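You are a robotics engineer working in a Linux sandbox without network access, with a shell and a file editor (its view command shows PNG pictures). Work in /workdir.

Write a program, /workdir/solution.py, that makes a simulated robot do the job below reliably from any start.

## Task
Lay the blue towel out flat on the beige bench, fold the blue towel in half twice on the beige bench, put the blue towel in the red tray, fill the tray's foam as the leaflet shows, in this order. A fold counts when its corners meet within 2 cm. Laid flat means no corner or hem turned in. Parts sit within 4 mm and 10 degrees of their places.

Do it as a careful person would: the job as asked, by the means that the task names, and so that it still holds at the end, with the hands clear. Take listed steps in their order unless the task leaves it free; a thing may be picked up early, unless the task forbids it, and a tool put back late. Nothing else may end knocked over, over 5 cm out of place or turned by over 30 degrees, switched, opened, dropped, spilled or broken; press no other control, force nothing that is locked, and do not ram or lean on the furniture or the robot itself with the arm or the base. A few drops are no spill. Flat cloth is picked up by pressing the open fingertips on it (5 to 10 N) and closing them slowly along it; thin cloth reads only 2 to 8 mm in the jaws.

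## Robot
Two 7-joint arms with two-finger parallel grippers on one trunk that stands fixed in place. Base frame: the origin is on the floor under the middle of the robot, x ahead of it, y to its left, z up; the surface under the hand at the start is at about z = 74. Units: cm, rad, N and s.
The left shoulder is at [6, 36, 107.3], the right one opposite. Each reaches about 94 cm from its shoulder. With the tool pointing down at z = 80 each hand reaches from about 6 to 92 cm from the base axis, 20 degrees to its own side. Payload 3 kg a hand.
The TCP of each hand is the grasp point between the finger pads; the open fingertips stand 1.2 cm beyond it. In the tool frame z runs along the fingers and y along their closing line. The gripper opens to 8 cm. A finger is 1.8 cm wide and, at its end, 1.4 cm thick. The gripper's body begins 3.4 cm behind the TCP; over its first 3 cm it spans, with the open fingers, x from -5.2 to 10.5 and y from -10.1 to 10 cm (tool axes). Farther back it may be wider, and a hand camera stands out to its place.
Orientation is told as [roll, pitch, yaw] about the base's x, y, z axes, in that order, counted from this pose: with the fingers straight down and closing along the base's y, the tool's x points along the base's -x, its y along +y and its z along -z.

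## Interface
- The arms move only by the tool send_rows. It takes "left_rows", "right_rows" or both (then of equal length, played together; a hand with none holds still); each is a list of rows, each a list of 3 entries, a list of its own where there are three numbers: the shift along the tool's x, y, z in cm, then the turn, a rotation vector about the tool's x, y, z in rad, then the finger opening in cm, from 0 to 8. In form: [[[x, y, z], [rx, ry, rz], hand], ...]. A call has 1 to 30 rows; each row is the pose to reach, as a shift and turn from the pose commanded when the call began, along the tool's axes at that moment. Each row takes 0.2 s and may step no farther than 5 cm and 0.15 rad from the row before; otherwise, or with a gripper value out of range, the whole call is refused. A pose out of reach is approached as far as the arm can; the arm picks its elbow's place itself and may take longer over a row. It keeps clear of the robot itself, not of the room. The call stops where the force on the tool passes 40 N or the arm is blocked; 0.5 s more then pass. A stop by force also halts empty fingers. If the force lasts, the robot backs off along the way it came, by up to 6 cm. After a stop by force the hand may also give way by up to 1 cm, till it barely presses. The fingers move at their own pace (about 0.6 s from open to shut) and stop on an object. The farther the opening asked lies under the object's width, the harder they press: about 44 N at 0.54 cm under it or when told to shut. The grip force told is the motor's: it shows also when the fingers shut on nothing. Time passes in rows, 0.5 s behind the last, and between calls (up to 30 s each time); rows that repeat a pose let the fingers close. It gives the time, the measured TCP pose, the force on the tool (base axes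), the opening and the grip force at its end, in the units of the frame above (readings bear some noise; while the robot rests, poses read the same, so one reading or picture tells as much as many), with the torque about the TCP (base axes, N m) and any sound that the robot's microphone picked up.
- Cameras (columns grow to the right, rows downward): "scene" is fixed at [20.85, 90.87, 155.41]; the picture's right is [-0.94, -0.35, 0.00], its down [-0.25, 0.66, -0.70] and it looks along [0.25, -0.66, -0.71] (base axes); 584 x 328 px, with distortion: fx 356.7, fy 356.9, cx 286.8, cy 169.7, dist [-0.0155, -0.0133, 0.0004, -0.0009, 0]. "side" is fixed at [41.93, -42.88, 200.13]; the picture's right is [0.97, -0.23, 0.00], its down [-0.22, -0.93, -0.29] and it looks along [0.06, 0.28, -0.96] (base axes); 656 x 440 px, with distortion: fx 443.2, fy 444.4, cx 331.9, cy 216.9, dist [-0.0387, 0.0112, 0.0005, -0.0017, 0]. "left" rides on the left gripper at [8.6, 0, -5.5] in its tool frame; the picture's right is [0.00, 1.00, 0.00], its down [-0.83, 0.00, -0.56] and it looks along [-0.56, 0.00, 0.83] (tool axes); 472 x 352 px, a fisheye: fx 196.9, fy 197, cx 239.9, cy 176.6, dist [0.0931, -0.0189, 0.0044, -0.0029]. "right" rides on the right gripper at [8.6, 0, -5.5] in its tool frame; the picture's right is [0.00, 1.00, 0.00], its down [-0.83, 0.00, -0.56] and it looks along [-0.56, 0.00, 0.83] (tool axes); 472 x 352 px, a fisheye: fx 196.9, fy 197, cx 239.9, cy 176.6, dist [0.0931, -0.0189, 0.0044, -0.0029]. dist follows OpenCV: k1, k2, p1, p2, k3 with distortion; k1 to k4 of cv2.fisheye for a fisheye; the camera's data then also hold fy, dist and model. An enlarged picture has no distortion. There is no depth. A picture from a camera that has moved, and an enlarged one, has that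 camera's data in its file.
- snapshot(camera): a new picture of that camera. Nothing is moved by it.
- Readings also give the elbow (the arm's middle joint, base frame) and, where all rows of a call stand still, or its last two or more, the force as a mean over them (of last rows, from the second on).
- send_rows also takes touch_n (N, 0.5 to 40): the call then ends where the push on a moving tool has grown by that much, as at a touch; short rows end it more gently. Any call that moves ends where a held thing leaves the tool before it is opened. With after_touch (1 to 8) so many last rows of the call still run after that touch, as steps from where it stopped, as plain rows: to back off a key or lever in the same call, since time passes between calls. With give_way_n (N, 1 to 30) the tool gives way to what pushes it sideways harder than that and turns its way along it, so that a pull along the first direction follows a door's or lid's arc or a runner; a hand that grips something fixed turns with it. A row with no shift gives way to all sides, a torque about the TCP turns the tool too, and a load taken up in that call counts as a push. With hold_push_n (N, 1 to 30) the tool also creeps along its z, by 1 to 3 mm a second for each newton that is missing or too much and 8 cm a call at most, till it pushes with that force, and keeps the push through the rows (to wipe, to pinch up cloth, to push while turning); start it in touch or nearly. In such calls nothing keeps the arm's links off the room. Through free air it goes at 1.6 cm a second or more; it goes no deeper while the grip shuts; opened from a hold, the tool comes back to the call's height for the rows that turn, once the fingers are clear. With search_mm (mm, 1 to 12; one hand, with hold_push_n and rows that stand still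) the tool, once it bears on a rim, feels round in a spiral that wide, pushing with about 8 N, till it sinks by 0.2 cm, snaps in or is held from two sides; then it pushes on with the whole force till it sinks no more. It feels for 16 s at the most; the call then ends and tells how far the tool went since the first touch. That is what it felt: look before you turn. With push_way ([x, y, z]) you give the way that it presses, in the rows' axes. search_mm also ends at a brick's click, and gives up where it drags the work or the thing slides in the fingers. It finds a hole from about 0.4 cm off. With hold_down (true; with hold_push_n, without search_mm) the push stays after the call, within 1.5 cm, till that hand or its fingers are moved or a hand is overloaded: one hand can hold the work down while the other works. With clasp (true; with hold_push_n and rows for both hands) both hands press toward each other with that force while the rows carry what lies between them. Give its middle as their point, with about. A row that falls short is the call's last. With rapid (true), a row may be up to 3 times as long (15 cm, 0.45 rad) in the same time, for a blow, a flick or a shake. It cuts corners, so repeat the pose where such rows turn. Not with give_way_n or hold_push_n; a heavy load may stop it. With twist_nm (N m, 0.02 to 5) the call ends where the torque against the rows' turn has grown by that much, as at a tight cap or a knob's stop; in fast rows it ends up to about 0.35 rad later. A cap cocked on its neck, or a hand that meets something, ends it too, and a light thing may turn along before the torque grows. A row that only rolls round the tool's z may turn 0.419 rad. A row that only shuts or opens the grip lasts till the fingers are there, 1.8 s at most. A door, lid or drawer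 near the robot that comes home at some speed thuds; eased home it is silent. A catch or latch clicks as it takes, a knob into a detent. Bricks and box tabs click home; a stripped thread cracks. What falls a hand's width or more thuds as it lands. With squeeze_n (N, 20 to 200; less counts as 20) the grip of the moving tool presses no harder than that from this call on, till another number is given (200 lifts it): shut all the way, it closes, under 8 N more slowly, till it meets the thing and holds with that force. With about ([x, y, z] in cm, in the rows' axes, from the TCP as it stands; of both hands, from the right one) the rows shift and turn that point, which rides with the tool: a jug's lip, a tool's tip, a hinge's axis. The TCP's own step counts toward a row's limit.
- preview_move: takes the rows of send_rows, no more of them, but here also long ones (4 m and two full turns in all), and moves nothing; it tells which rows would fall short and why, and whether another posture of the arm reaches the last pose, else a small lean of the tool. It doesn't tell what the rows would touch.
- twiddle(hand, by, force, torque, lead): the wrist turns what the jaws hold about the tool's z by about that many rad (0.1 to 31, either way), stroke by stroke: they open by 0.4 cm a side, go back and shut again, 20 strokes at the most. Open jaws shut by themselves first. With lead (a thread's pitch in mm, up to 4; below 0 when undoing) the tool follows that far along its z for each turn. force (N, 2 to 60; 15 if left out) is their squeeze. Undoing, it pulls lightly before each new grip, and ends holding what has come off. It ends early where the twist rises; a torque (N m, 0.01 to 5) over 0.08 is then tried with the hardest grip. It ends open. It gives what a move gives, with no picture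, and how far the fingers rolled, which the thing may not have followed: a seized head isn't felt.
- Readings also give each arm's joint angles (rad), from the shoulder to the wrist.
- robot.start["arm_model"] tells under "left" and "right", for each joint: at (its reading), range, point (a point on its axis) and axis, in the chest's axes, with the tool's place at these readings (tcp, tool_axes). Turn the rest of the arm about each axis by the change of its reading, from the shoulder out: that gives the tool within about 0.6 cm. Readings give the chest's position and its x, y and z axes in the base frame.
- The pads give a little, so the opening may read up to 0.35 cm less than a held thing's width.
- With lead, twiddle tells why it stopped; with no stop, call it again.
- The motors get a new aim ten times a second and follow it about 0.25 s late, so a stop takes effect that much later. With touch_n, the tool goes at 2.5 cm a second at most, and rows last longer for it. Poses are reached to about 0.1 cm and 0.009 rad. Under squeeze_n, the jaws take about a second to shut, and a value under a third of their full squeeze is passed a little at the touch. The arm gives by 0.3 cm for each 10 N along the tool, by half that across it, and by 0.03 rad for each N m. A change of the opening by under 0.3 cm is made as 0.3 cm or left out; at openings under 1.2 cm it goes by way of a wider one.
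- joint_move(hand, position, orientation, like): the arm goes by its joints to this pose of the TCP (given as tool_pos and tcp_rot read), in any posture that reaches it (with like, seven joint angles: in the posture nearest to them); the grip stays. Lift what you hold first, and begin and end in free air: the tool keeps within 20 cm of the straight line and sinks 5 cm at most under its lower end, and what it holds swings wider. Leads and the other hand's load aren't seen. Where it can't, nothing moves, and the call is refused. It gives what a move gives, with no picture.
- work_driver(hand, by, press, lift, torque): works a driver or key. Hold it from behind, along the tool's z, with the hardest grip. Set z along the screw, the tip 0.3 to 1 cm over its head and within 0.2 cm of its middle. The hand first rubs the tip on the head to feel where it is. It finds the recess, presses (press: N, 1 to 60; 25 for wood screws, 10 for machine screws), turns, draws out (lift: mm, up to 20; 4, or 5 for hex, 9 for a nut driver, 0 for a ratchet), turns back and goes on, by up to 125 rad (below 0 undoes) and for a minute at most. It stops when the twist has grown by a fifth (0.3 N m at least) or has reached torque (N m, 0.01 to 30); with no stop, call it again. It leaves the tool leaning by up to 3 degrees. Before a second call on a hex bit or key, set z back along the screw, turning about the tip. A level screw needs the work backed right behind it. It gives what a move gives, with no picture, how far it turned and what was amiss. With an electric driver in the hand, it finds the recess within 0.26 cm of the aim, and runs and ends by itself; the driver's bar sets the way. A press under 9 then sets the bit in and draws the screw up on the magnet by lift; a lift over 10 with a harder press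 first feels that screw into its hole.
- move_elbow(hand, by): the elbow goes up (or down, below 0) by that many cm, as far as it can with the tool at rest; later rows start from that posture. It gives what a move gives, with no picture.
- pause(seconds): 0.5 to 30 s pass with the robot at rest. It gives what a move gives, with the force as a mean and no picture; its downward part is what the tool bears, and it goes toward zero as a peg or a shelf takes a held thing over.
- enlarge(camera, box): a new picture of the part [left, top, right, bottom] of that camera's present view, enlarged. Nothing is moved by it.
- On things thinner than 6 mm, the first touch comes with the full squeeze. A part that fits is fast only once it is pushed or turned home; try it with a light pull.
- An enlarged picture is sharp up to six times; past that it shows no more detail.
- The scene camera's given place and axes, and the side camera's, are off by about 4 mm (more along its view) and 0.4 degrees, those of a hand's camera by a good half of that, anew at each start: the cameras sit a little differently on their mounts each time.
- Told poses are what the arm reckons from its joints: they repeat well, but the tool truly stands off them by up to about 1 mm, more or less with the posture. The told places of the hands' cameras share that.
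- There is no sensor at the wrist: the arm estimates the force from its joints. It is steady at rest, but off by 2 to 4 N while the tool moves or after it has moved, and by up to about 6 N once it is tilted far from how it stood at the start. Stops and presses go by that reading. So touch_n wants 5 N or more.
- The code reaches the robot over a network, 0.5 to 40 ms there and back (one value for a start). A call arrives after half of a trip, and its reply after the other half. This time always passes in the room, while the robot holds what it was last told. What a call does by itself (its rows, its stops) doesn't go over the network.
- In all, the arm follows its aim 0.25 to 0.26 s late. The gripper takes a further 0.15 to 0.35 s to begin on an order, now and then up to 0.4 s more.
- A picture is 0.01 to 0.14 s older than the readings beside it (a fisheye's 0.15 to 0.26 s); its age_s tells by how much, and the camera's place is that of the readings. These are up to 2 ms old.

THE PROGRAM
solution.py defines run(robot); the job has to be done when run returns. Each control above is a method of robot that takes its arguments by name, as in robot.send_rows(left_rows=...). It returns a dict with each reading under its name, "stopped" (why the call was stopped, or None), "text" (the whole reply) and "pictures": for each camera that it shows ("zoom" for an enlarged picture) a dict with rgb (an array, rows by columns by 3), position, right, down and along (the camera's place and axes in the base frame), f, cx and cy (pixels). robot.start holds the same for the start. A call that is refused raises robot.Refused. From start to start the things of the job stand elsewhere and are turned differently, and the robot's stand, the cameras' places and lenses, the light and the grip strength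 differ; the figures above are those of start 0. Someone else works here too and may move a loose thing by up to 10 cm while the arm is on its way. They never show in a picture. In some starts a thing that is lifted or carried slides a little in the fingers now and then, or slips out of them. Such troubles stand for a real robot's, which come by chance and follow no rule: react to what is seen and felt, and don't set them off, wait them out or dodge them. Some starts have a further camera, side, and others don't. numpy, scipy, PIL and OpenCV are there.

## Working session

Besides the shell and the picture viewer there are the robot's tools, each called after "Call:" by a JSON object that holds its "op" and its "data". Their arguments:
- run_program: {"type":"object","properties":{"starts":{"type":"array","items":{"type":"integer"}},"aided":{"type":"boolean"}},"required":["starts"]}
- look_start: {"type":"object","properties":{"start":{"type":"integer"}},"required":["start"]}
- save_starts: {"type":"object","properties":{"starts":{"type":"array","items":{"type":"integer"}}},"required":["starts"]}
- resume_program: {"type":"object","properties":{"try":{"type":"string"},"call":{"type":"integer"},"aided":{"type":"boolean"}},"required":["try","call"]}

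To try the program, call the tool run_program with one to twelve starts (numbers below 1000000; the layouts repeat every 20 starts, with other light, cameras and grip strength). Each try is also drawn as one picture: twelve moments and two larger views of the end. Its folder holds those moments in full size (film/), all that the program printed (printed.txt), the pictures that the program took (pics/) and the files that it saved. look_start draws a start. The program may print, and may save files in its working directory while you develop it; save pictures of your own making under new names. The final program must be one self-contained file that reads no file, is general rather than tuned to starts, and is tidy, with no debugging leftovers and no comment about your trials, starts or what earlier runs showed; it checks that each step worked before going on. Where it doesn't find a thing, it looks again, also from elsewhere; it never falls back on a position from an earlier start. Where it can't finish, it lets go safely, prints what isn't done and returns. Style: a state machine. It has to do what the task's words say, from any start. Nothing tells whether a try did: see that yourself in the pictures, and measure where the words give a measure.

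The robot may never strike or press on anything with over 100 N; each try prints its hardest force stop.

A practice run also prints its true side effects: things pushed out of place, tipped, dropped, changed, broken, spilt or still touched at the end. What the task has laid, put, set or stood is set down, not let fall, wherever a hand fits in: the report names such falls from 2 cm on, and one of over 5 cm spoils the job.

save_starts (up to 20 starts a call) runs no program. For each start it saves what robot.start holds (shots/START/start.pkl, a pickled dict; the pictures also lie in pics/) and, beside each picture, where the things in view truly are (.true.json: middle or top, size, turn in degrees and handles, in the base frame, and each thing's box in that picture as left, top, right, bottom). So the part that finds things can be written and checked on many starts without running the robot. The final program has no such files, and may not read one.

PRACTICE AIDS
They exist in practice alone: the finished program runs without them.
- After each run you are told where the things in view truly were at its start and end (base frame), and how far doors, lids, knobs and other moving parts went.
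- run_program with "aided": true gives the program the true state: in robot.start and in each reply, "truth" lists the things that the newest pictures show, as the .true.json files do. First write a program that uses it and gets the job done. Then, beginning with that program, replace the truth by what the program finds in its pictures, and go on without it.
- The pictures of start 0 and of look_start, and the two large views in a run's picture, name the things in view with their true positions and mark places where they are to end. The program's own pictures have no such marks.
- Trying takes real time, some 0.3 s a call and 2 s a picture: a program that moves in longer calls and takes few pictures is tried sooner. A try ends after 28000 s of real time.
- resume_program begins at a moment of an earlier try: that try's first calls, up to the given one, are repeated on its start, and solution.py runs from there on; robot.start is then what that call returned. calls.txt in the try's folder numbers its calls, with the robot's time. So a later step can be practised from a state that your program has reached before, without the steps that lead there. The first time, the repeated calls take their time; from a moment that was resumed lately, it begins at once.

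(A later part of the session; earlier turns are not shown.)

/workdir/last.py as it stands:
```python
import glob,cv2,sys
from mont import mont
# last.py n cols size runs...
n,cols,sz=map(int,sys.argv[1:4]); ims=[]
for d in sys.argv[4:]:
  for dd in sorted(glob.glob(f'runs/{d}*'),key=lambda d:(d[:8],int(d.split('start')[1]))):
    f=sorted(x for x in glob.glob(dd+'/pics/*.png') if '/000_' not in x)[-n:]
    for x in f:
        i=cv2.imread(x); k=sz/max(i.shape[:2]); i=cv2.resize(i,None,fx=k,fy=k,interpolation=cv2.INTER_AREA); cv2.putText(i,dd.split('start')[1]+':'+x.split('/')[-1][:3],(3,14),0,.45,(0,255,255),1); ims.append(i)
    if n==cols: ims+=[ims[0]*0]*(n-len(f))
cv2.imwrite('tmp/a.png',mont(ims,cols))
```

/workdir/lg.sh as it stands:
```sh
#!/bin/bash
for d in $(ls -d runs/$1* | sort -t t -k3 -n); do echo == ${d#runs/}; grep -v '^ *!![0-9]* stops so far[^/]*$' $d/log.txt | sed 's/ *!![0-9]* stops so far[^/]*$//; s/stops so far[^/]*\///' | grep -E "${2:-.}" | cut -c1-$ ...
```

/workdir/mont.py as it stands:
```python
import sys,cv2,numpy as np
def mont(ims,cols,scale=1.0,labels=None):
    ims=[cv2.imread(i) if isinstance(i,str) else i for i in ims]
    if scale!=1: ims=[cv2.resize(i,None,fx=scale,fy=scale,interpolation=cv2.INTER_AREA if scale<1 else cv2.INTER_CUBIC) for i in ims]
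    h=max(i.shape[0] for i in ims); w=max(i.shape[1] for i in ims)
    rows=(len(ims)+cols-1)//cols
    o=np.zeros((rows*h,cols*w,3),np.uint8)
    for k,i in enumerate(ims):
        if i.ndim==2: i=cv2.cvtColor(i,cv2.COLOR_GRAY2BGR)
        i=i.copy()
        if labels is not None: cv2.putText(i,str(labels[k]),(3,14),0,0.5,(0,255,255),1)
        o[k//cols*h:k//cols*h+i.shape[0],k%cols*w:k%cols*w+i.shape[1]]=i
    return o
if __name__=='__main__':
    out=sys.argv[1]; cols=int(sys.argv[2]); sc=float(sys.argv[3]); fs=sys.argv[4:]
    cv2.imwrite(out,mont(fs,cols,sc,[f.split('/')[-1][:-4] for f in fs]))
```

Call:
{"op": "run_program", "data": {"starts": [141,144,143,151,158,159], "aided": true}}

```text
start 141: the program ran to its end; ended at 142 s after 84 calls; force stops 0; side effects: none; picture: runs/040_start141/film.png
truly, at the start (base frame, cm): blue towel middle [62.0, 3.3, 75.8], its own corners [[64.2, 6.7, 74.1], [72.8, 3.4, 75.8], [69.5, -7.6, 74.1], [48.6, 8.6, 74.1]], 34% lying open; beige bench top [59.8, 3.0, 74.0], turned -90.0 degrees; red tray top [63.0, -29.0, 74.4], turned -90.0 degrees; grease tin middle [46.9, 33.7, 75.8], turned 107.0 degrees; oil bottle middle [42.2, 18.0, 78.3], turned 103.0 degrees; threadlock bottle middle [58.0, 27.6, 77.5], turned 133.0 degrees; bit case middle [41.3, 51.6, 76.1], turned -82.0 degrees; earplug case middle [40.9, 25.0, 76.0], turned -16.0 degrees; air coupling middle [65.9, 10.8, 76.1], turned -74.0 degrees; red tray middle [56.5, -29.0, 75.5], turned -90.0 degrees; leaflet middle [76.6, 40.8, 88.3], turned -91.0 degrees
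truly, at the end (base frame, cm): blue towel middle [54.5, 39.2, 75.8], its own corners [[61.4, 46.3, 74.1], [59.8, 37.6, 74.1], [53.8, 22.0, 74.5], [43.9, 35.6, 74.6]], 29% lying open; beige bench top [59.8, 3.0, 74.0], turned -90.0 degrees; red tray top [63.0, -33.3, 74.4], turned -90.0 degrees; grease tin middle [46.9, 33.7, 75.8], turned 107.0 degrees; oil bottle middle [58.2, 41.0, 78.3], turned -148.0 degrees; threadlock bottle middle [58.0, 27.6, 77.5], turned 133.0 degrees; bit case middle [41.3, 51.6, 76.1], turned -82.0 degrees; earplug case middle [50.4, 53.0, 76.0], turned 1.0 degrees; air coupling middle [61.1, 54.3, 76.1], turned -91.0 degrees; leaflet middle [77.4, 43.5, 88.3], turned -90.0 degrees

start 144: the program ran to its end; ended at 112 s after 71 calls; force stops 0; side effects: shift towel is still touched; picture: runs/040_start144/film.png
truly, at the start (base frame, cm): blue towel middle [71.4, 5.6, 76.0], its own corners [[73.8, 6.3, 74.1], [79.7, -1.6, 75.3], [75.1, -6.2, 75.9], [62.4, 13.8, 77.1]], 29% lying open; beige bench top [69.7, 3.0, 74.0], turned -90.0 degrees; red tray top [73.0, -29.0, 74.4], turned -90.0 degrees; grease tin middle [65.1, 15.6, 75.8], turned -90.0 degrees; oil bottle middle [50.9, 31.8, 78.3], turned -137.0 degrees; threadlock bottle middle [57.0, 46.1, 77.5], turned 121.0 degrees; bit case middle [68.8, 24.3, 76.1], turned -10.0 degrees; earplug case middle [69.6, 30.0, 76.0], turned -17.0 degrees; air coupling middle [62.7, 37.2, 76.1], turned 115.0 degrees; leaflet middle [86.0, 40.6, 88.3], turned -89.0 degrees; red tray middle [66.5, -29.0, 75.5], turned -90.0 degrees
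truly, at the end (base frame, cm): blue towel middle [71.2, 5.5, 75.8], its own corners [[73.8, 6.3, 74.1], [78.7, -4.2, 76.4], [74.4, -7.1, 74.1], [65.0, 15.1, 77.3]], 30% lying open; beige bench top [69.7, 3.0, 74.0], turned -90.0 degrees; red tray top [73.1, -33.3, 74.4], turned -90.0 degrees; grease tin middle [66.9, 50.1, 75.8], turned -170.0 degrees; oil bottle middle [50.9, 31.8, 78.3], turned -137.0 degrees; threadlock bottle middle [57.0, 46.1, 77.5], turned 121.0 degrees; bit case middle [72.5, 41.0, 76.1], turned 1.0 degrees; earplug case middle [69.6, 30.0, 76.0], turned -17.0 degrees; air coupling middle [62.7, 37.2, 76.1], turned 115.0 degrees; red tray middle [66.6, -33.3, 75.5], turned -90.0 degrees; leaflet middle [86.0, 40.6, 88.3], turned -89.0 degrees

start 143: the program ran to its end; ended at 58 s after 49 calls; force stops 0; side effects: none; picture: runs/040_start143/film.png
truly, at the start (base frame, cm): blue towel middle [66.9, 10.0, 76.1], its own corners [[69.7, 12.5, 74.2], [77.3, 6.2, 75.2], [70.2, -2.3, 74.7], [57.8, 18.9, 74.1]], 28% lying open; beige bench top [69.8, 8.0, 74.0], turned -90.0 degrees; red tray top [73.0, -24.0, 74.4], turned -90.0 degrees; grease tin middle [59.9, 51.3, 75.8], turned -85.0 degrees; oil bottle middle [62.5, 29.2, 78.3], turned -119.0 degrees; threadlock bottle middle [59.5, 35.4, 77.5], turned -109.0 degrees; bit case middle [72.3, 26.9, 76.1], turned 150.0 degrees; earplug case middle [46.9, 34.3, 76.0], turned 5.0 degrees; air coupling middle [72.4, 51.7, 76.1], turned 49.0 degrees; red tray middle [66.5, -24.0, 75.5], turned -90.0 degrees; leaflet middle [84.9, 43.8, 88.3], turned -90.0 degrees
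truly, at the end (base frame, cm): blue towel middle [66.9, 10.0, 76.1], its own corners [[69.7, 12.5, 74.2], [77.3, 6.2, 75.2], [70.2, -2.3, 74.7], [57.8, 18.9, 74.1]], 28% lying open; beige bench top [69.8, 8.0, 74.0], turned -90.0 degrees; red tray top [73.0, -24.0, 74.4], turned -90.0 degrees; grease tin middle [59.9, 51.3, 75.8], turned -85.0 degrees; oil bottle middle [49.7, 59.2, 78.3], turned 22.0 degrees; threadlock bottle middle [59.5, 35.4, 77.5], turned -109.0 degrees; bit case middle [72.3, 26.9, 76.1], turned 150.0 degrees; earplug case middle [46.9, 34.3, 76.0], turned 5.0 degrees; air coupling middle [72.4, 51.7, 76.1], turned 49.0 degrees; leaflet middle [84.9, 43.8, 88.3], turned -90.0 degrees; red tray middle [66.5, -24.0, 75.5], turned -90.0 degrees

start 151: the program ran to its end; ended at 124 s after 68 calls; force stops 0; side effects: none; picture: runs/040_start151/film.png
truly, at the start (base frame, cm): blue towel middle [54.0, -8.9, 76.1], its own corners [[58.1, -9.2, 74.1], [62.0, -15.4, 75.5], [52.7, -20.8, 74.1], [46.8, 2.0, 74.1]], 31% lying open; beige bench top [54.7, -7.0, 74.0], turned -90.0 degrees; red tray top [58.0, -39.0, 74.4], turned -90.0 degrees; grease tin middle [57.8, 27.8, 75.8], turned -38.0 degrees; oil bottle middle [34.1, 21.8, 78.3], turned 126.0 degrees; threadlock bottle middle [33.4, 8.6, 77.5], turned -24.0 degrees; bit case middle [34.2, 37.1, 76.1], turned -61.0 degrees; earplug case middle [43.2, 28.3, 76.0], turned -23.0 degrees; air coupling middle [44.8, 21.2, 76.1], turned 3.0 degrees; leaflet middle [71.4, 31.5, 88.3], turned -90.0 degrees; red tray middle [51.5, -39.0, 75.5], turned -90.0 degrees
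truly, at the end (base frame, cm): blue towel middle [47.2, -11.2, 74.2], its own corners [[61.9, 7.2, 74.1], [65.1, -26.2, 74.1], [31.9, -29.1, 74.1], [35.4, 3.4, 74.1]], 93% lying open; beige bench top [54.7, -7.0, 74.0], turned -90.0 degrees; red tray top [58.0, -43.7, 74.4], turned -90.0 degrees; grease tin middle [57.8, 27.8, 75.8], turned -38.0 degrees; oil bottle middle [34.1, 21.8, 78.3], turned 126.0 degrees; threadlock bottle middle [50.0, 35.6, 77.5], turned -19.0 degrees; bit case middle [34.2, 37.1, 76.1], turned -61.0 degrees; earplug case middle [43.2, 28.3, 76.0], turned -23.0 degrees; air coupling middle [44.8, 21.2, 76.1], turned 3.0 degrees; red tray middle [51.5, -43.6, 75.5], turned -90.0 degrees

start 158: the program ran to its end; ended at 154 s after 78 calls; force stops 0; side effects: none; picture: runs/040_start158/film.png
truly, at the start (base frame, cm): blue towel middle [56.2, 10.2, 75.9], its own corners [[58.0, 13.7, 74.1], [65.6, 10.5, 74.1], [64.9, 1.8, 75.0], [44.5, 12.8, 74.1]], 31% lying open; beige bench top [49.8, 13.0, 74.0], turned -90.0 degrees; red tray top [53.0, -19.0, 74.4], turned -90.0 degrees; grease tin middle [40.0, 40.3, 75.8], turned -160.0 degrees; oil bottle middle [32.1, 32.5, 78.3], turned -145.0 degrees; threadlock bottle middle [41.5, 29.6, 77.5], turned -128.0 degrees; bit case middle [37.6, 50.3, 76.1], turned 25.0 degrees; earplug case middle [47.3, 24.5, 76.0], turned 139.0 degrees; air coupling middle [55.1, 56.3, 76.1], turned -89.0 degrees; leaflet middle [66.9, 47.7, 88.3], turned -91.0 degrees; red tray middle [46.5, -19.0, 75.5], turned -90.0 degrees
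truly, at the end (base frame, cm): blue towel middle [47.6, 8.5, 74.1], its own corners [[64.3, 25.3, 74.1], [64.3, -8.2, 74.1], [32.6, -8.2, 74.1], [32.7, 24.8, 74.1]], 98% lying open; beige bench top [49.8, 13.0, 74.0], turned -90.0 degrees; red tray top [53.0, -23.3, 74.4], turned -90.0 degrees; grease tin middle [40.0, 40.3, 75.8], turned -160.0 degrees; oil bottle middle [32.3, 63.2, 78.3], turned -176.0 degrees; threadlock bottle middle [50.3, 40.1, 77.5], turned -122.0 degrees; bit case middle [37.6, 50.3, 76.1], turned 25.0 degrees; earplug case middle [44.0, 58.3, 76.0], turned -90.0 degrees; air coupling middle [55.1, 56.3, 76.1], turned -89.0 degrees; red tray middle [46.5, -23.3, 75.5], turned -90.0 degrees; leaflet middle [66.9, 47.7, 88.3], turned -91.0 degrees

start 159: the program ran to its end; ended at 90 s after 58 calls; force stops 0; side effects: none; picture: runs/040_start159/film.png
truly, at the start (base frame, cm): blue towel middle [68.7, 7.5, 76.0], its own corners [[73.6, 9.3, 74.1], [78.0, 3.8, 76.2], [71.7, -4.6, 74.1], [58.0, 16.5, 74.2]], 30% lying open; beige bench top [64.7, 3.0, 74.0], turned -90.0 degrees; red tray top [68.0, -29.0, 74.4], turned -90.0 degrees; grease tin middle [66.3, 45.3, 75.8], turned -50.0 degrees; oil bottle middle [53.7, 51.0, 78.3], turned -173.0 degrees; threadlock bottle middle [58.4, 24.5, 77.5], turned 61.0 degrees; bit case middle [66.8, 30.2, 76.1], turned -81.0 degrees; earplug case middle [57.6, 39.5, 76.0], turned 71.0 degrees; air coupling middle [56.4, 19.5, 76.1], turned -114.0 degrees; red tray middle [61.5, -29.0, 75.5], turned -90.0 degrees; leaflet middle [80.8, 37.8, 88.3], turned -91.0 degrees
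truly, at the end (base frame, cm): blue towel middle [68.7, 7.5, 76.0], its own corners [[73.6, 9.3, 74.1], [78.0, 3.8, 76.2], [71.7, -4.6, 74.1], [58.0, 16.5, 74.2]], 30% lying open; beige bench top [64.7, 3.0, 74.0], turned -90.0 degrees; red tray top [68.0, -33.2, 74.4], turned -90.0 degrees; grease tin middle [66.3, 45.3, 75.8], turned -50.0 degrees; oil bottle middle [53.7, 51.0, 78.3], turned -173.0 degrees; threadlock bottle middle [53.4, 30.0, 77.5], turned 41.0 degrees; bit case middle [66.8, 30.2, 76.1], turned -81.0 degrees; earplug case middle [57.6, 39.5, 76.0], turned 71.0 degrees; air coupling middle [44.5, 35.0, 76.1], turned 171.0 degrees; leaflet middle [80.8, 37.8, 88.3], turned -91.0 degrees; red tray middle [61.5, -33.2, 75.5], turned -90.0 degrees
```

```bash
cd /workdir; ./lg.sh 040; python last.py 3 9 220 040
```

```text
== 040_start141
take l oil 1.6 [42.1 17.8 78.3 -0.6  0.4  0.6] 1.3 set 0.01 3.1
take l air -0.7 [65.8 10.6 78.4 -0.8  0.   0. ] 1.0 set 0.05 2.0
take l air -0.2 [67.  14.6 77.5  0.3 -0.   0. ] 0.0 set -0.02 2.16
take l ear 1.7 [40.9 25.8 77.   0.3 -0.   0. ] 0.0 set 1.45 2.51
lane 15.4 [33.05 37.11]
[heap] #83 t141/395 (25.4 63.8 0.1) (23.8 55.1 0.1) (17.8 39.5 0.5) (7.9 53.1 0.6) 0.29 top 5.3
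@83 t141
  !!84 right hand: row 2 (row 2: the arm would meet the other arm; short by 4.3 cm and 0.07 rad)
ABORT a move was cut short
== 040_start143
take l oil 1.8 [62.6 29.3 78.3 -1.7  0.7 -0.1] 0.8 set 0.03 3.12
take l bit -0.6 [72.4 26.9 77.5 -0.6  0.   0. ] 0.0 SETBACK no room to take the bit case
take l bit -0.6 [72.4 26.9 77.5 -0.5  0.   0. ] 0.0 SETBACK no room to take the bit case
take l bit -0.6 [72.3 27.  77.5 -0.5  0.   0. ] 0.0 SETBACK no room to take the bit case
ABORT no room to take the bit case
== 040_start144
take l bit 0.0 [69.  24.5 77.2 -0.2  0.   0. ] 0.0 set 0.03 2.16
take l gre 0.3 [65.3 15.3 78.  -1.6  0.  -0. ] -1.1 set -0.02 4.81
take l gre 1.5 [65.3 19.3 76.7 -1.5  0.   0. ] -2.9 set -0.01 4.81
lane 15.2 [34.02 36.92]
[heap] #65 t96/199 (27.8 23.8 0.1) (33.8 15.9 1.3) (29.1 11.3 1.9) (17.9 33.0 0.1) 0.3 top 5.5
@65 t96
  press [(75.34, 6), (75.53, 8)] lifted [0.25, 0.0]
ABORT a hand missed the towel
== 040_start151
take l thr 2.1 [33.3  8.7 77.8 -0.1  0.   0. ] 0.0 set -0.01 2.21
lane 14.5 [33.28 54.79]
[heap] #41 t63/122 (27.1 18.3 0.1) (31.0 12.1 1.5) (21.8 6.7 0.1) (15.8 29.5 0.1) 0.31 top 5.7
@41 t63
  press [(75.42, 10), (75.41, 7)] lifted [0.28, 0.2]
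  span 28.8
[laid] #62 t111/328 (35.2 34.1 0.1) (38.0 0.8 0.1) (5.9 -1.8 0.8) (8.8 30.6 0.1) 0.93 top 2.0
   size [30.95 32.61] area 0.911 gaps [1.29 0.91 0.13 0.57] c [21.43  1.5 ] 0.06 @62 t111
  press [(75.55, 4), (75.44, 26)] drawn [array([ 6.2, -0.8, 11. ]), array([ 3.8, -0.9,  8.2])]
  !!68 right hand: row 2 (row 2: joint 4 at its end; short by 3.3 cm and 0.0 rad)
ABORT a move was cut short
== 040_start158
take l oil 0.8 [31.9 32.3 78.3  1.3 -0.7  0.2] 0.8 set 0.03 3.12
take l thr 3.0 [41.2 29.6 77.8 -0.1  0.   0. ] 0.0 set 0.05 2.2
take l ear 1.2 [47.1 24.6 77.  -0.8  0.   0. ] 1.6 set 0.03 2.56
lane 14.9 [33.23 33.94]
[heap] #61 t109/218 (32.0 21.2 0.1) (39.6 18.0 0.1) (39.0 9.3 1.0) (18.5 20.3 0.1) 0.31 top 5.6
@61 t109
  press [(75.37, 9), (75.37, 10)] lifted [0.23, 0.25]
  span 28.2
  !!78 left hand: row 2 (row 2: joint 4 at its end; short by 1.8 cm and 0.0 rad)
ABORT a move was cut short
== 040_start159
take l thr 1.6 [58.4 24.5 77.8  0.4 -0.   0. ] 0.0 set 0.01 2.24
take l air 2.0 [56.4 19.6 77.2  1.3 -0.   0. ] 0.0 set -0.04 2.01
lane 14.9 [32.62 33.89]
[heap] #56 t81/160 (32.5 26.8 0.1) (37.0 21.3 2.2) (30.7 12.9 0.1) (17.0 34.0 0.2) 0.3 top 5.8
@56 t81
  !!58 left hand: row 21 (row 21: the arm would meet the other arm; short by 1.4 cm and 0.0 rad)
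ABORT a move was cut short
```

View /workdir/tmp/a.png

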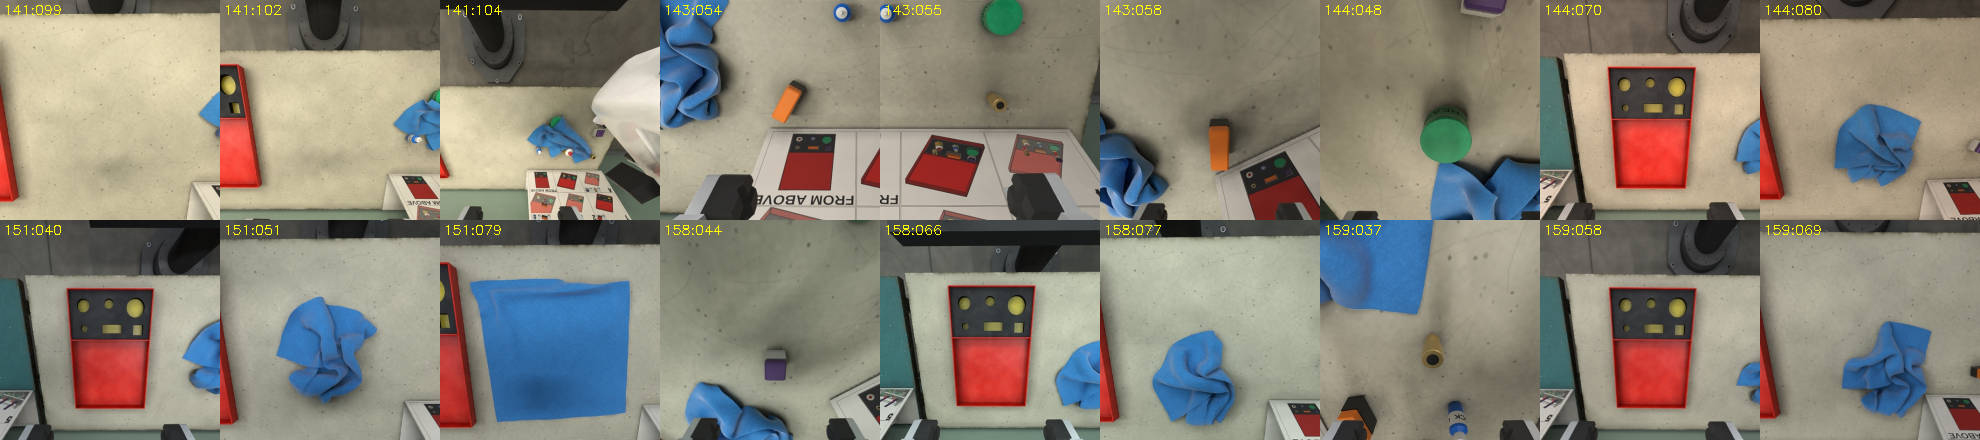

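```bash
cd /workdir; ls; wc -l src/*.py devrun.py dev.py exp.py core.py; cat src/0_base.py src/1_see.py
```

```text
__pycache__
build.py
core.py
data
dev.py
devrun.py
exp.py
kin.py
last.py
lg.sh
lib.py
main.py
mont.py
pics
runs
shots
show.py
solution.py
src
start0
t_col.py
t_corner.py
t_foam.py
t_part.py
tmp
  156 src/0_base.py
  161 src/1_see.py
  141 src/2_rig.py
  280 src/3_parts.py
  192 src/4_towel.py
   34 src/5_job.py
   31 devrun.py
   46 dev.py
  126 exp.py
  254 core.py
 1421 total
"""Spreads and folds the blue towel, stows it in the red tray and fills the tray's foam."""
from collections import Counter
from dataclasses import dataclass
from itertools import product
from typing import Callable

import cv2
import numpy as np
from scipy.ndimage import gaussian_filter1d, map_coordinates
from scipy.optimize import least_squares
from scipy.spatial.transform import Rotation

HANDS = ("left", "right")
SIGN = {"left": 1.0, "right": -1.0}
SHOULDER = {"left": np.array([6.0, 36.0, 107.3]), "right": np.array([6.0, -36.0, 107.3])}
DOWN = np.diag([-1.0, 1.0, -1.0])
BENCH_Z, POCKET_Z, FOAM_Z = 74.0, 74.5, 76.26
TOWEL_SIDE = 33.3


class Setback(Exception):
    """A step did not come off; the state machine decides how to go on."""


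def need(condition, complaint):
    if not condition:
        raise Setback(complaint)


# ---------------------------------------------------------------- geometry

def vec(*values):
    return np.array(values, float)


AHEAD, LEFT = vec(1, 0), vec(0, 1)


def norm(v):
    return np.linalg.norm(v, axis=-1)


def unit(v):
    return np.asarray(v, float) / (norm(v)[..., None] + 1e-12)


def perp(v):
    return vec(-v[1], v[0])


def heading(v):
    return float(np.arctan2(v[1], v[0]))


def towards(angle):
    return vec(np.cos(angle), np.sin(angle))


def wrap(angle, period=2 * np.pi):
    return (angle + period / 2) % period - period / 2


def bearing(hand, xy):
    return heading(np.asarray(xy)[:2] - SHOULDER[hand][:2])


def grid(*ranges):
    return np.stack(np.meshgrid(*ranges, indexing="ij"), -1)


def posed(points, pose):
    """Points of a thing that stands at pose [x, y, z, yaw]."""
    c, s = towards(pose[3])
    return np.asarray(points) @ np.array([[c, s, 0], [-s, c, 0], [0, 0, 1]]) + pose[:3]


def box_distance(offsets, half):
    """Signed distance from a box about the origin."""
    out = np.abs(offsets) - half
    return norm(np.maximum(out, 0)) + np.minimum(out.max(-1), 0)


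def frame(yaw, lean=(0.0, 0.0)):
    """Tool axes: fingers down, turned by yaw, then leant by a level rotation vector."""
    turn = Rotation.from_rotvec([lean[0], lean[1], 0]) * Rotation.from_rotvec([0, 0, yaw])
    return turn.as_matrix() @ DOWN


def leaning(side, angle):
    """The lean that takes the gripper's body toward a side."""
    return perp(unit(side)) * angle


def way(xy=None, z=None, yaw=None, lean=None, grip=None):
    """A waypoint [x, y, z, yaw, lean x, lean y, opening]; what is left out stays as it is."""
    blank = (np.nan, np.nan)
    parts = (*(blank if xy is None else xy[:2]), z, yaw, *(blank if lean is None else lean), grip)
    return np.array([np.nan if v is None else v for v in parts], float)


def turned(*profile):
    """Points on a body of revolution, from (height, radius) pairs."""
    return np.array([[*(r * towards(a)), z] for z, r in profile for a in np.arange(32) * np.pi / 16])


def boxed(*profile):
    """Points round a block, from (height, half length, half width)."""
    steps = np.linspace(-1, 1, 5 + int(1.5 * profile[0][1]))
    rim = [(i, j) for i in steps for j in steps if 1 in (abs(i), abs(j))]
    return np.array([[i * a, j * b, z] for z, a, b in profile for i, j in rim])


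COMPASS = np.array([towards(a) for a in np.arange(24) * np.pi / 12]).T


# ---------------------------------------------------------------- the things of the job

@dataclass(eq=False)
class Part:
    name: str
    colour: Callable        # which tints belong to its coloured portion
    marker: np.ndarray      # points on that portion
    body: np.ndarray        # points on all of it
    waist: float            # the height up to which its sides are straight
    pocket: tuple           # its place in the tray: x, y, yaw
    hole: tuple             # the pocket's radius, or its half length and half width
    period: float = 0.0     # the turn after which it looks the same; 0 if it is round

    def width(self, twist=0.0):
        return 2 * (self.body[:, :2] @ perp(towards(twist))).max()

    @property
    def height(self):
        return self.body[:, 2].max()


OIL = Part("oil bottle", lambda u, v, w: (u > 0.6) & (v > -0.15), turned((5.95, 0.74), (7.07, 0.74), (8.6, 0.1)),
           turned((0, 1.58), (2.5, 1.58), (5, 1.58), (7.1, 0.74), (8, 0.3), (8.6, 0.1)), 5.0, (-13.5, -7.5, 0), (1.67,))
TIN = Part("grease tin", lambda u, v, w: (u < -0.62) & (v < 0.05), turned((2.8, 2.4), (3.6, 2.4)),
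           turned((0, 2.35), (2.5, 2.4), (3.6, 2.4)), 3.6, (-13.0, 7.0, 0), (2.45,))
BITS = Part("bit case", lambda u, v, w: (u > 0.3) & (v < -0.25), boxed((2.42, 2.6, 1.0), (4.05, 2.6, 1.0), (4.2, 2.45, 0.85)),
            boxed((0, 2.65, 1.08), (2.5, 2.65, 1.08), (4.2, 2.65, 1.08)), 4.1, (-7.5, 0.53, np.pi / 2), (2.76, 1.19), np.pi)
LOCK = Part("threadlock bottle", lambda u, v, w: (u < -0.3) & (v > 0.42), turned((3.95, 1.15), (4.03, 1.15)),
            turned((0, 1.15), (2, 1.15), (4, 1.15), (5.8, 0.7), (7.1, 0.15)), 4.0, (-14.0, -0.37, 0), (1.22,))
COUPLING = Part("air coupling", lambda u, v, w: w < 0.72, turned((4.2, 0.6)),
                turned((0, 0.8), (2.5, 1.03), (4.2, 1.03)), 4.1, (-7.5, -7.5, 0), (0.93,))
PLUGS = Part("earplug case", lambda u, v, w: (u > 0) & (u < 0.5) & (v > 0.3), boxed((2.82, 1.19, 1.19), (3.85, 1.19, 1.19), (4, 1.04, 1.04)),
             boxed((0, 1.28, 1.28), (2.5, 1.28, 1.28), (4, 1.28, 1.28)), 3.9, (-7.2, 8.0, 0), (1.39, 1.39), np.pi / 2)
LEAFLET_ORDER = (OIL, TIN, BITS, LOCK, COUPLING, PLUGS)
TRAY = boxed((0, 17.5, 11.5), (3, 17.5, 11.5))
COMPARTMENT = vec(6.5, 0, 0.4)
LEAFLET = np.array([[10.2 * up, along, 28.7 * up] for up in np.linspace(0, 1, 20) for along in np.linspace(0, 42, 22)])


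def pocket_of(part, tray):
    return vec(*posed([*part.pocket[:2], POCKET_Z - BENCH_Z], tray), tray[3] + part.pocket[2])
# ---------------------------------------------------------------- seeing

def project(cam, points):
    """Pixels of base-frame points in a picture."""
    d = np.asarray(points, float) - cam["position"]
    x, y, z = d @ cam["right"], d @ cam["down"], d @ cam["along"]
    if cam.get("model") == "fisheye":
        r = np.hypot(x, y) + 1e-9
        t = np.arctan2(r, z)
        scale = t * np.polyval([*cam["dist"][3::-1], 1], t * t) / r
    else:
        scale = 1 / np.maximum(z, 1e-3)
    return np.stack([cam["f"] * x * scale + cam["cx"], cam.get("fy", cam["f"]) * y * scale + cam["cy"]], -1)


class TopView:
    """A picture redrawn as a map of a level plane: columns run along x, rows along y."""

    def __init__(self, cam, centre, half, z=BENCH_Z, res=0.1):
        half = np.broadcast_to(half, 2)
        self.eye, self.origin, self.z, self.res = vec(*cam["position"]), vec(*centre[:2]) - half, z, res
        self.xy = np.stack(np.meshgrid(*(o + np.arange(0, 2 * h, res) for o, h in zip(self.origin, half))), -1)
        uv = project(cam, np.dstack([self.xy, np.full(self.xy.shape[:2], z)])).astype(np.float32)
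        self.seen = ((uv > 0) & (uv < np.array(cam["rgb"].shape[1::-1]) - 1)).all(-1)
        smooth = cv2.GaussianBlur(cam["rgb"].astype(np.float32), (0, 0), 0.8)
        self.rgb = cv2.remap(smooth, uv[..., 0], uv[..., 1], cv2.INTER_LINEAR)

    def place(self, pixels):
        return self.origin + np.asarray(pixels, float) * self.res

    def cast(self, points):
        """Where points in space show on the map."""
        d = np.asarray(points, float) - self.eye
        return self.eye[:2] + d[..., :2] * (self.z - self.eye[2]) / np.minimum(d[..., 2:], -1.0)

    def sample(self, image, points):
        pixels = (self.cast(points) - self.origin) / self.res
        return map_coordinates(image, [pixels[..., 1], pixels[..., 0]], order=1, mode="nearest")

    def silhouette(self, points, margin=0.0):
        pixels = np.clip((self.cast(points) - self.origin) / self.res, -9999, 9999).astype(np.int32)
        mask, hull = np.zeros(self.seen.shape, np.uint8), cv2.convexHull(pixels)
        cv2.fillConvexPoly(mask, hull, 1)
        cv2.polylines(mask, [hull], True, 1, 1 + int(2 * margin / self.res))
        return mask > 0

    def tint(self, paper):
        """Redness and blueness beside the bench's own colour, and brightness beside the pixel's surroundings."""
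        c = self.rgb / paper + 0.08
        around = cv2.morphologyEx(c.max(-1), cv2.MORPH_CLOSE, np.ones((int(1.7 / self.res) | 1,) * 2))
        return np.log(c[..., 0] / c[..., 1]), np.log(c[..., 2] / c[..., 1]), c.max(-1) / around

    def patches(self, mask, least, speck=0.0, gap=0.0):
        """The rims of a mask's patches of at least that area, largest first."""
        mask = (mask & self.seen).astype(np.uint8)
        for operation, size in ((cv2.MORPH_OPEN, speck), (cv2.MORPH_CLOSE, gap)):
            kernel = cv2.getStructuringElement(cv2.MORPH_ELLIPSE, (int(size / self.res) | 1,) * 2)
            mask = cv2.morphologyEx(mask, operation, kernel)
        rims = sorted(cv2.findContours(mask, cv2.RETR_LIST, cv2.CHAIN_APPROX_NONE)[0], key=cv2.contourArea)
        return [self.place(rim[:, 0]) for rim in rims[::-1] if cv2.contourArea(rim) * self.res ** 2 > least]

    def match(self, rim, shape, z, yaws):
        """The pose at height z in which a shape best fills a rim, and the mean misfit."""
        reach = (rim @ COMPASS).max(0) + self.res / 2
        level = z + shape[:, 2].mean()
        scale = (self.eye[2] - level) / (self.eye[2] - self.z)
        guess = self.eye[:2] + (rim.mean(0) - self.eye[:2]) * scale

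        def misfit(p):
            return ((self.cast(posed(shape, vec(p[0], p[1], z, p[2]))) @ COMPASS).max(0) - reach) * scale

        yaw = min(yaws, key=lambda a: misfit([*guess, a]).std())
        fit = least_squares(lambda p: np.r_[misfit(p), 0.02 * (p[2] - yaw)], [*guess, yaw],
                            loss="soft_l1", f_scale=0.05, max_nfev=30)
        return vec(fit.x[0], fit.x[1], z, fit.x[2]), np.abs(fit.fun).mean()


def bench_colour(view):
    palest = view.rgb.min(-1)
    low, high = np.percentile(palest[view.seen], [60, 80])
    return np.median(view.rgb[view.seen & (palest >= low) & (palest <= high)], 0)


def is_towel(u, v, w):
    return (u < -0.25) & (v > 0.22)


def is_tray(u, v, w):
    return (u > 0.45) & (v > -0.3)


def is_brass(u, v, w):
    return (u > -0.05) & (u < 0.3) & (v < -0.11) & (w > 0.7)


def rises(view, shade, lines, across):
    """How much a shade rises across each of the lines."""
    rise = view.sample(shade, lines + across) - view.sample(shade, lines - across)
    return 0.7 * np.median(rise, -1) + 0.3 * rise.mean(-1)


def find_bench(view, paper, tray):
    """The bench's front edge, its left end and the pose of the leaflet's lower right corner."""
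    shade = np.clip((view.rgb / paper).max(-1), 0.57, 1.0)
    xs, ys = tray[0] - 16 - np.arange(0, 15, 0.1), tray[1] + np.arange(60, 105, 0.1)
    lines = grid(xs, tray[1] + np.arange(45, 75), [BENCH_Z])[:, :, 0]
    edge = xs[rises(view, shade, lines, vec(0.4, 0, 0)).argmax()]
    lines = grid(edge + np.arange(2, 22), ys, [BENCH_Z])[:, :, 0].swapaxes(0, 1)
    end = ys[rises(view, shade, lines, vec(0, -0.4, 0)).argmax()]
    v = view.tint(paper)[1]
    shade = np.clip(v, 0, 0.07) * (v < 0.2)
    feet = grid(edge + np.arange(20, 44, 0.2), [end - 25], [BENCH_Z], np.arange(-0.25, 0.25, 0.01)).reshape(-1, 4)
    line = np.outer(np.arange(-15, 10, 0.5), [0, 1, 0])
    foot = feet[rises(view, shade, np.array([posed(line, f) for f in feet]), vec(0.35, 0, 0)).argmax()]
    margin = posed(grid([0.6], np.arange(0, -36, -0.2), [0])[0, :, 0], foot)
    corner = margin[np.cumsum(view.sample(shade, margin) - 0.035).argmax()]
    return edge, end, vec(corner[0] - 0.6, corner[1], BENCH_Z, foot[3])


def find_parts(view, paper, hidden, floors):
    """Poses of the upright parts that a view shows; floors gives the height to look for each at."""
    tint, found, hidden = view.tint(paper), {}, hidden.copy()
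    for part in sorted(floors, key=lambda p: (p is COUPLING, p is not OIL)):
        yaws = np.arange(0, part.period, 0.26) if part.period else [0.0]
        rims = view.patches(part.colour(*tint) & ~hidden, 0.6, speck=0.25, gap=0.1 if part is COUPLING else 0.4)
        fits = [view.match(rim, part.marker, floors[part], yaws) for rim in rims if np.ptp(rim, axis=0).max() < 12]
        if part is COUPLING:
            fits = [fit for fit in fits if is_brass(*(view.sample(c, posed(turned((4.2, 0.85)), fit[0])) for c in tint)).mean() > 0.6]
        pose, misfit = min(fits, key=lambda fit: fit[1], default=(None, np.inf))
        if misfit < 0.1 + 0.004 * (view.eye[2] - BENCH_Z):
            found[part] = pose
            hidden |= view.silhouette(posed(part.body, pose), 0.3)
        globals().get('DBG', lambda *a: 0)(part, pose, misfit)
    return found


def pocket_distance(part, xy, tray):
    """Signed distance of level points from a pocket's wall."""
    pocket = pocket_of(part, tray)
    along = towards(pocket[3])
    offsets = (xy - pocket[:2]) @ np.array([along, perp(along)]).T
    return box_distance(offsets, part.hole) if part.period else norm(offsets) - part.hole[0]


def pocket_rays(view, tray, parts):
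    """For each empty pocket in view, the sight lines that graze what shows of its yellow floor."""
    yellow = view.rgb[..., :2].min(-1) - view.rgb[..., 2]
    rays = {}
    for part in parts:
        near = (pocket_distance(part, view.xy, tray) < 0.8) & view.seen
        floor = yellow[near & (yellow > 12)]
        if floor.size * view.res ** 2 > 0.4:
            for rim in view.patches(near & (yellow > 0.45 * np.median(floor)), 0.3)[:1]:
                rays[part] = np.c_[rim, np.full(len(rim), view.z)][::2] - view.eye
    return rays


def pocket_misfit(eye, rays, tray):
    """How far such sight lines miss their pocket's rim or the foot of its wall."""
    return np.concatenate([np.maximum(*(pocket_distance(part, (eye + r * (z - eye[2]) / r[:, 2:])[:, :2], tray)
                                        for z in (FOAM_Z, POCKET_Z))) for part, r in rays.items()])
```

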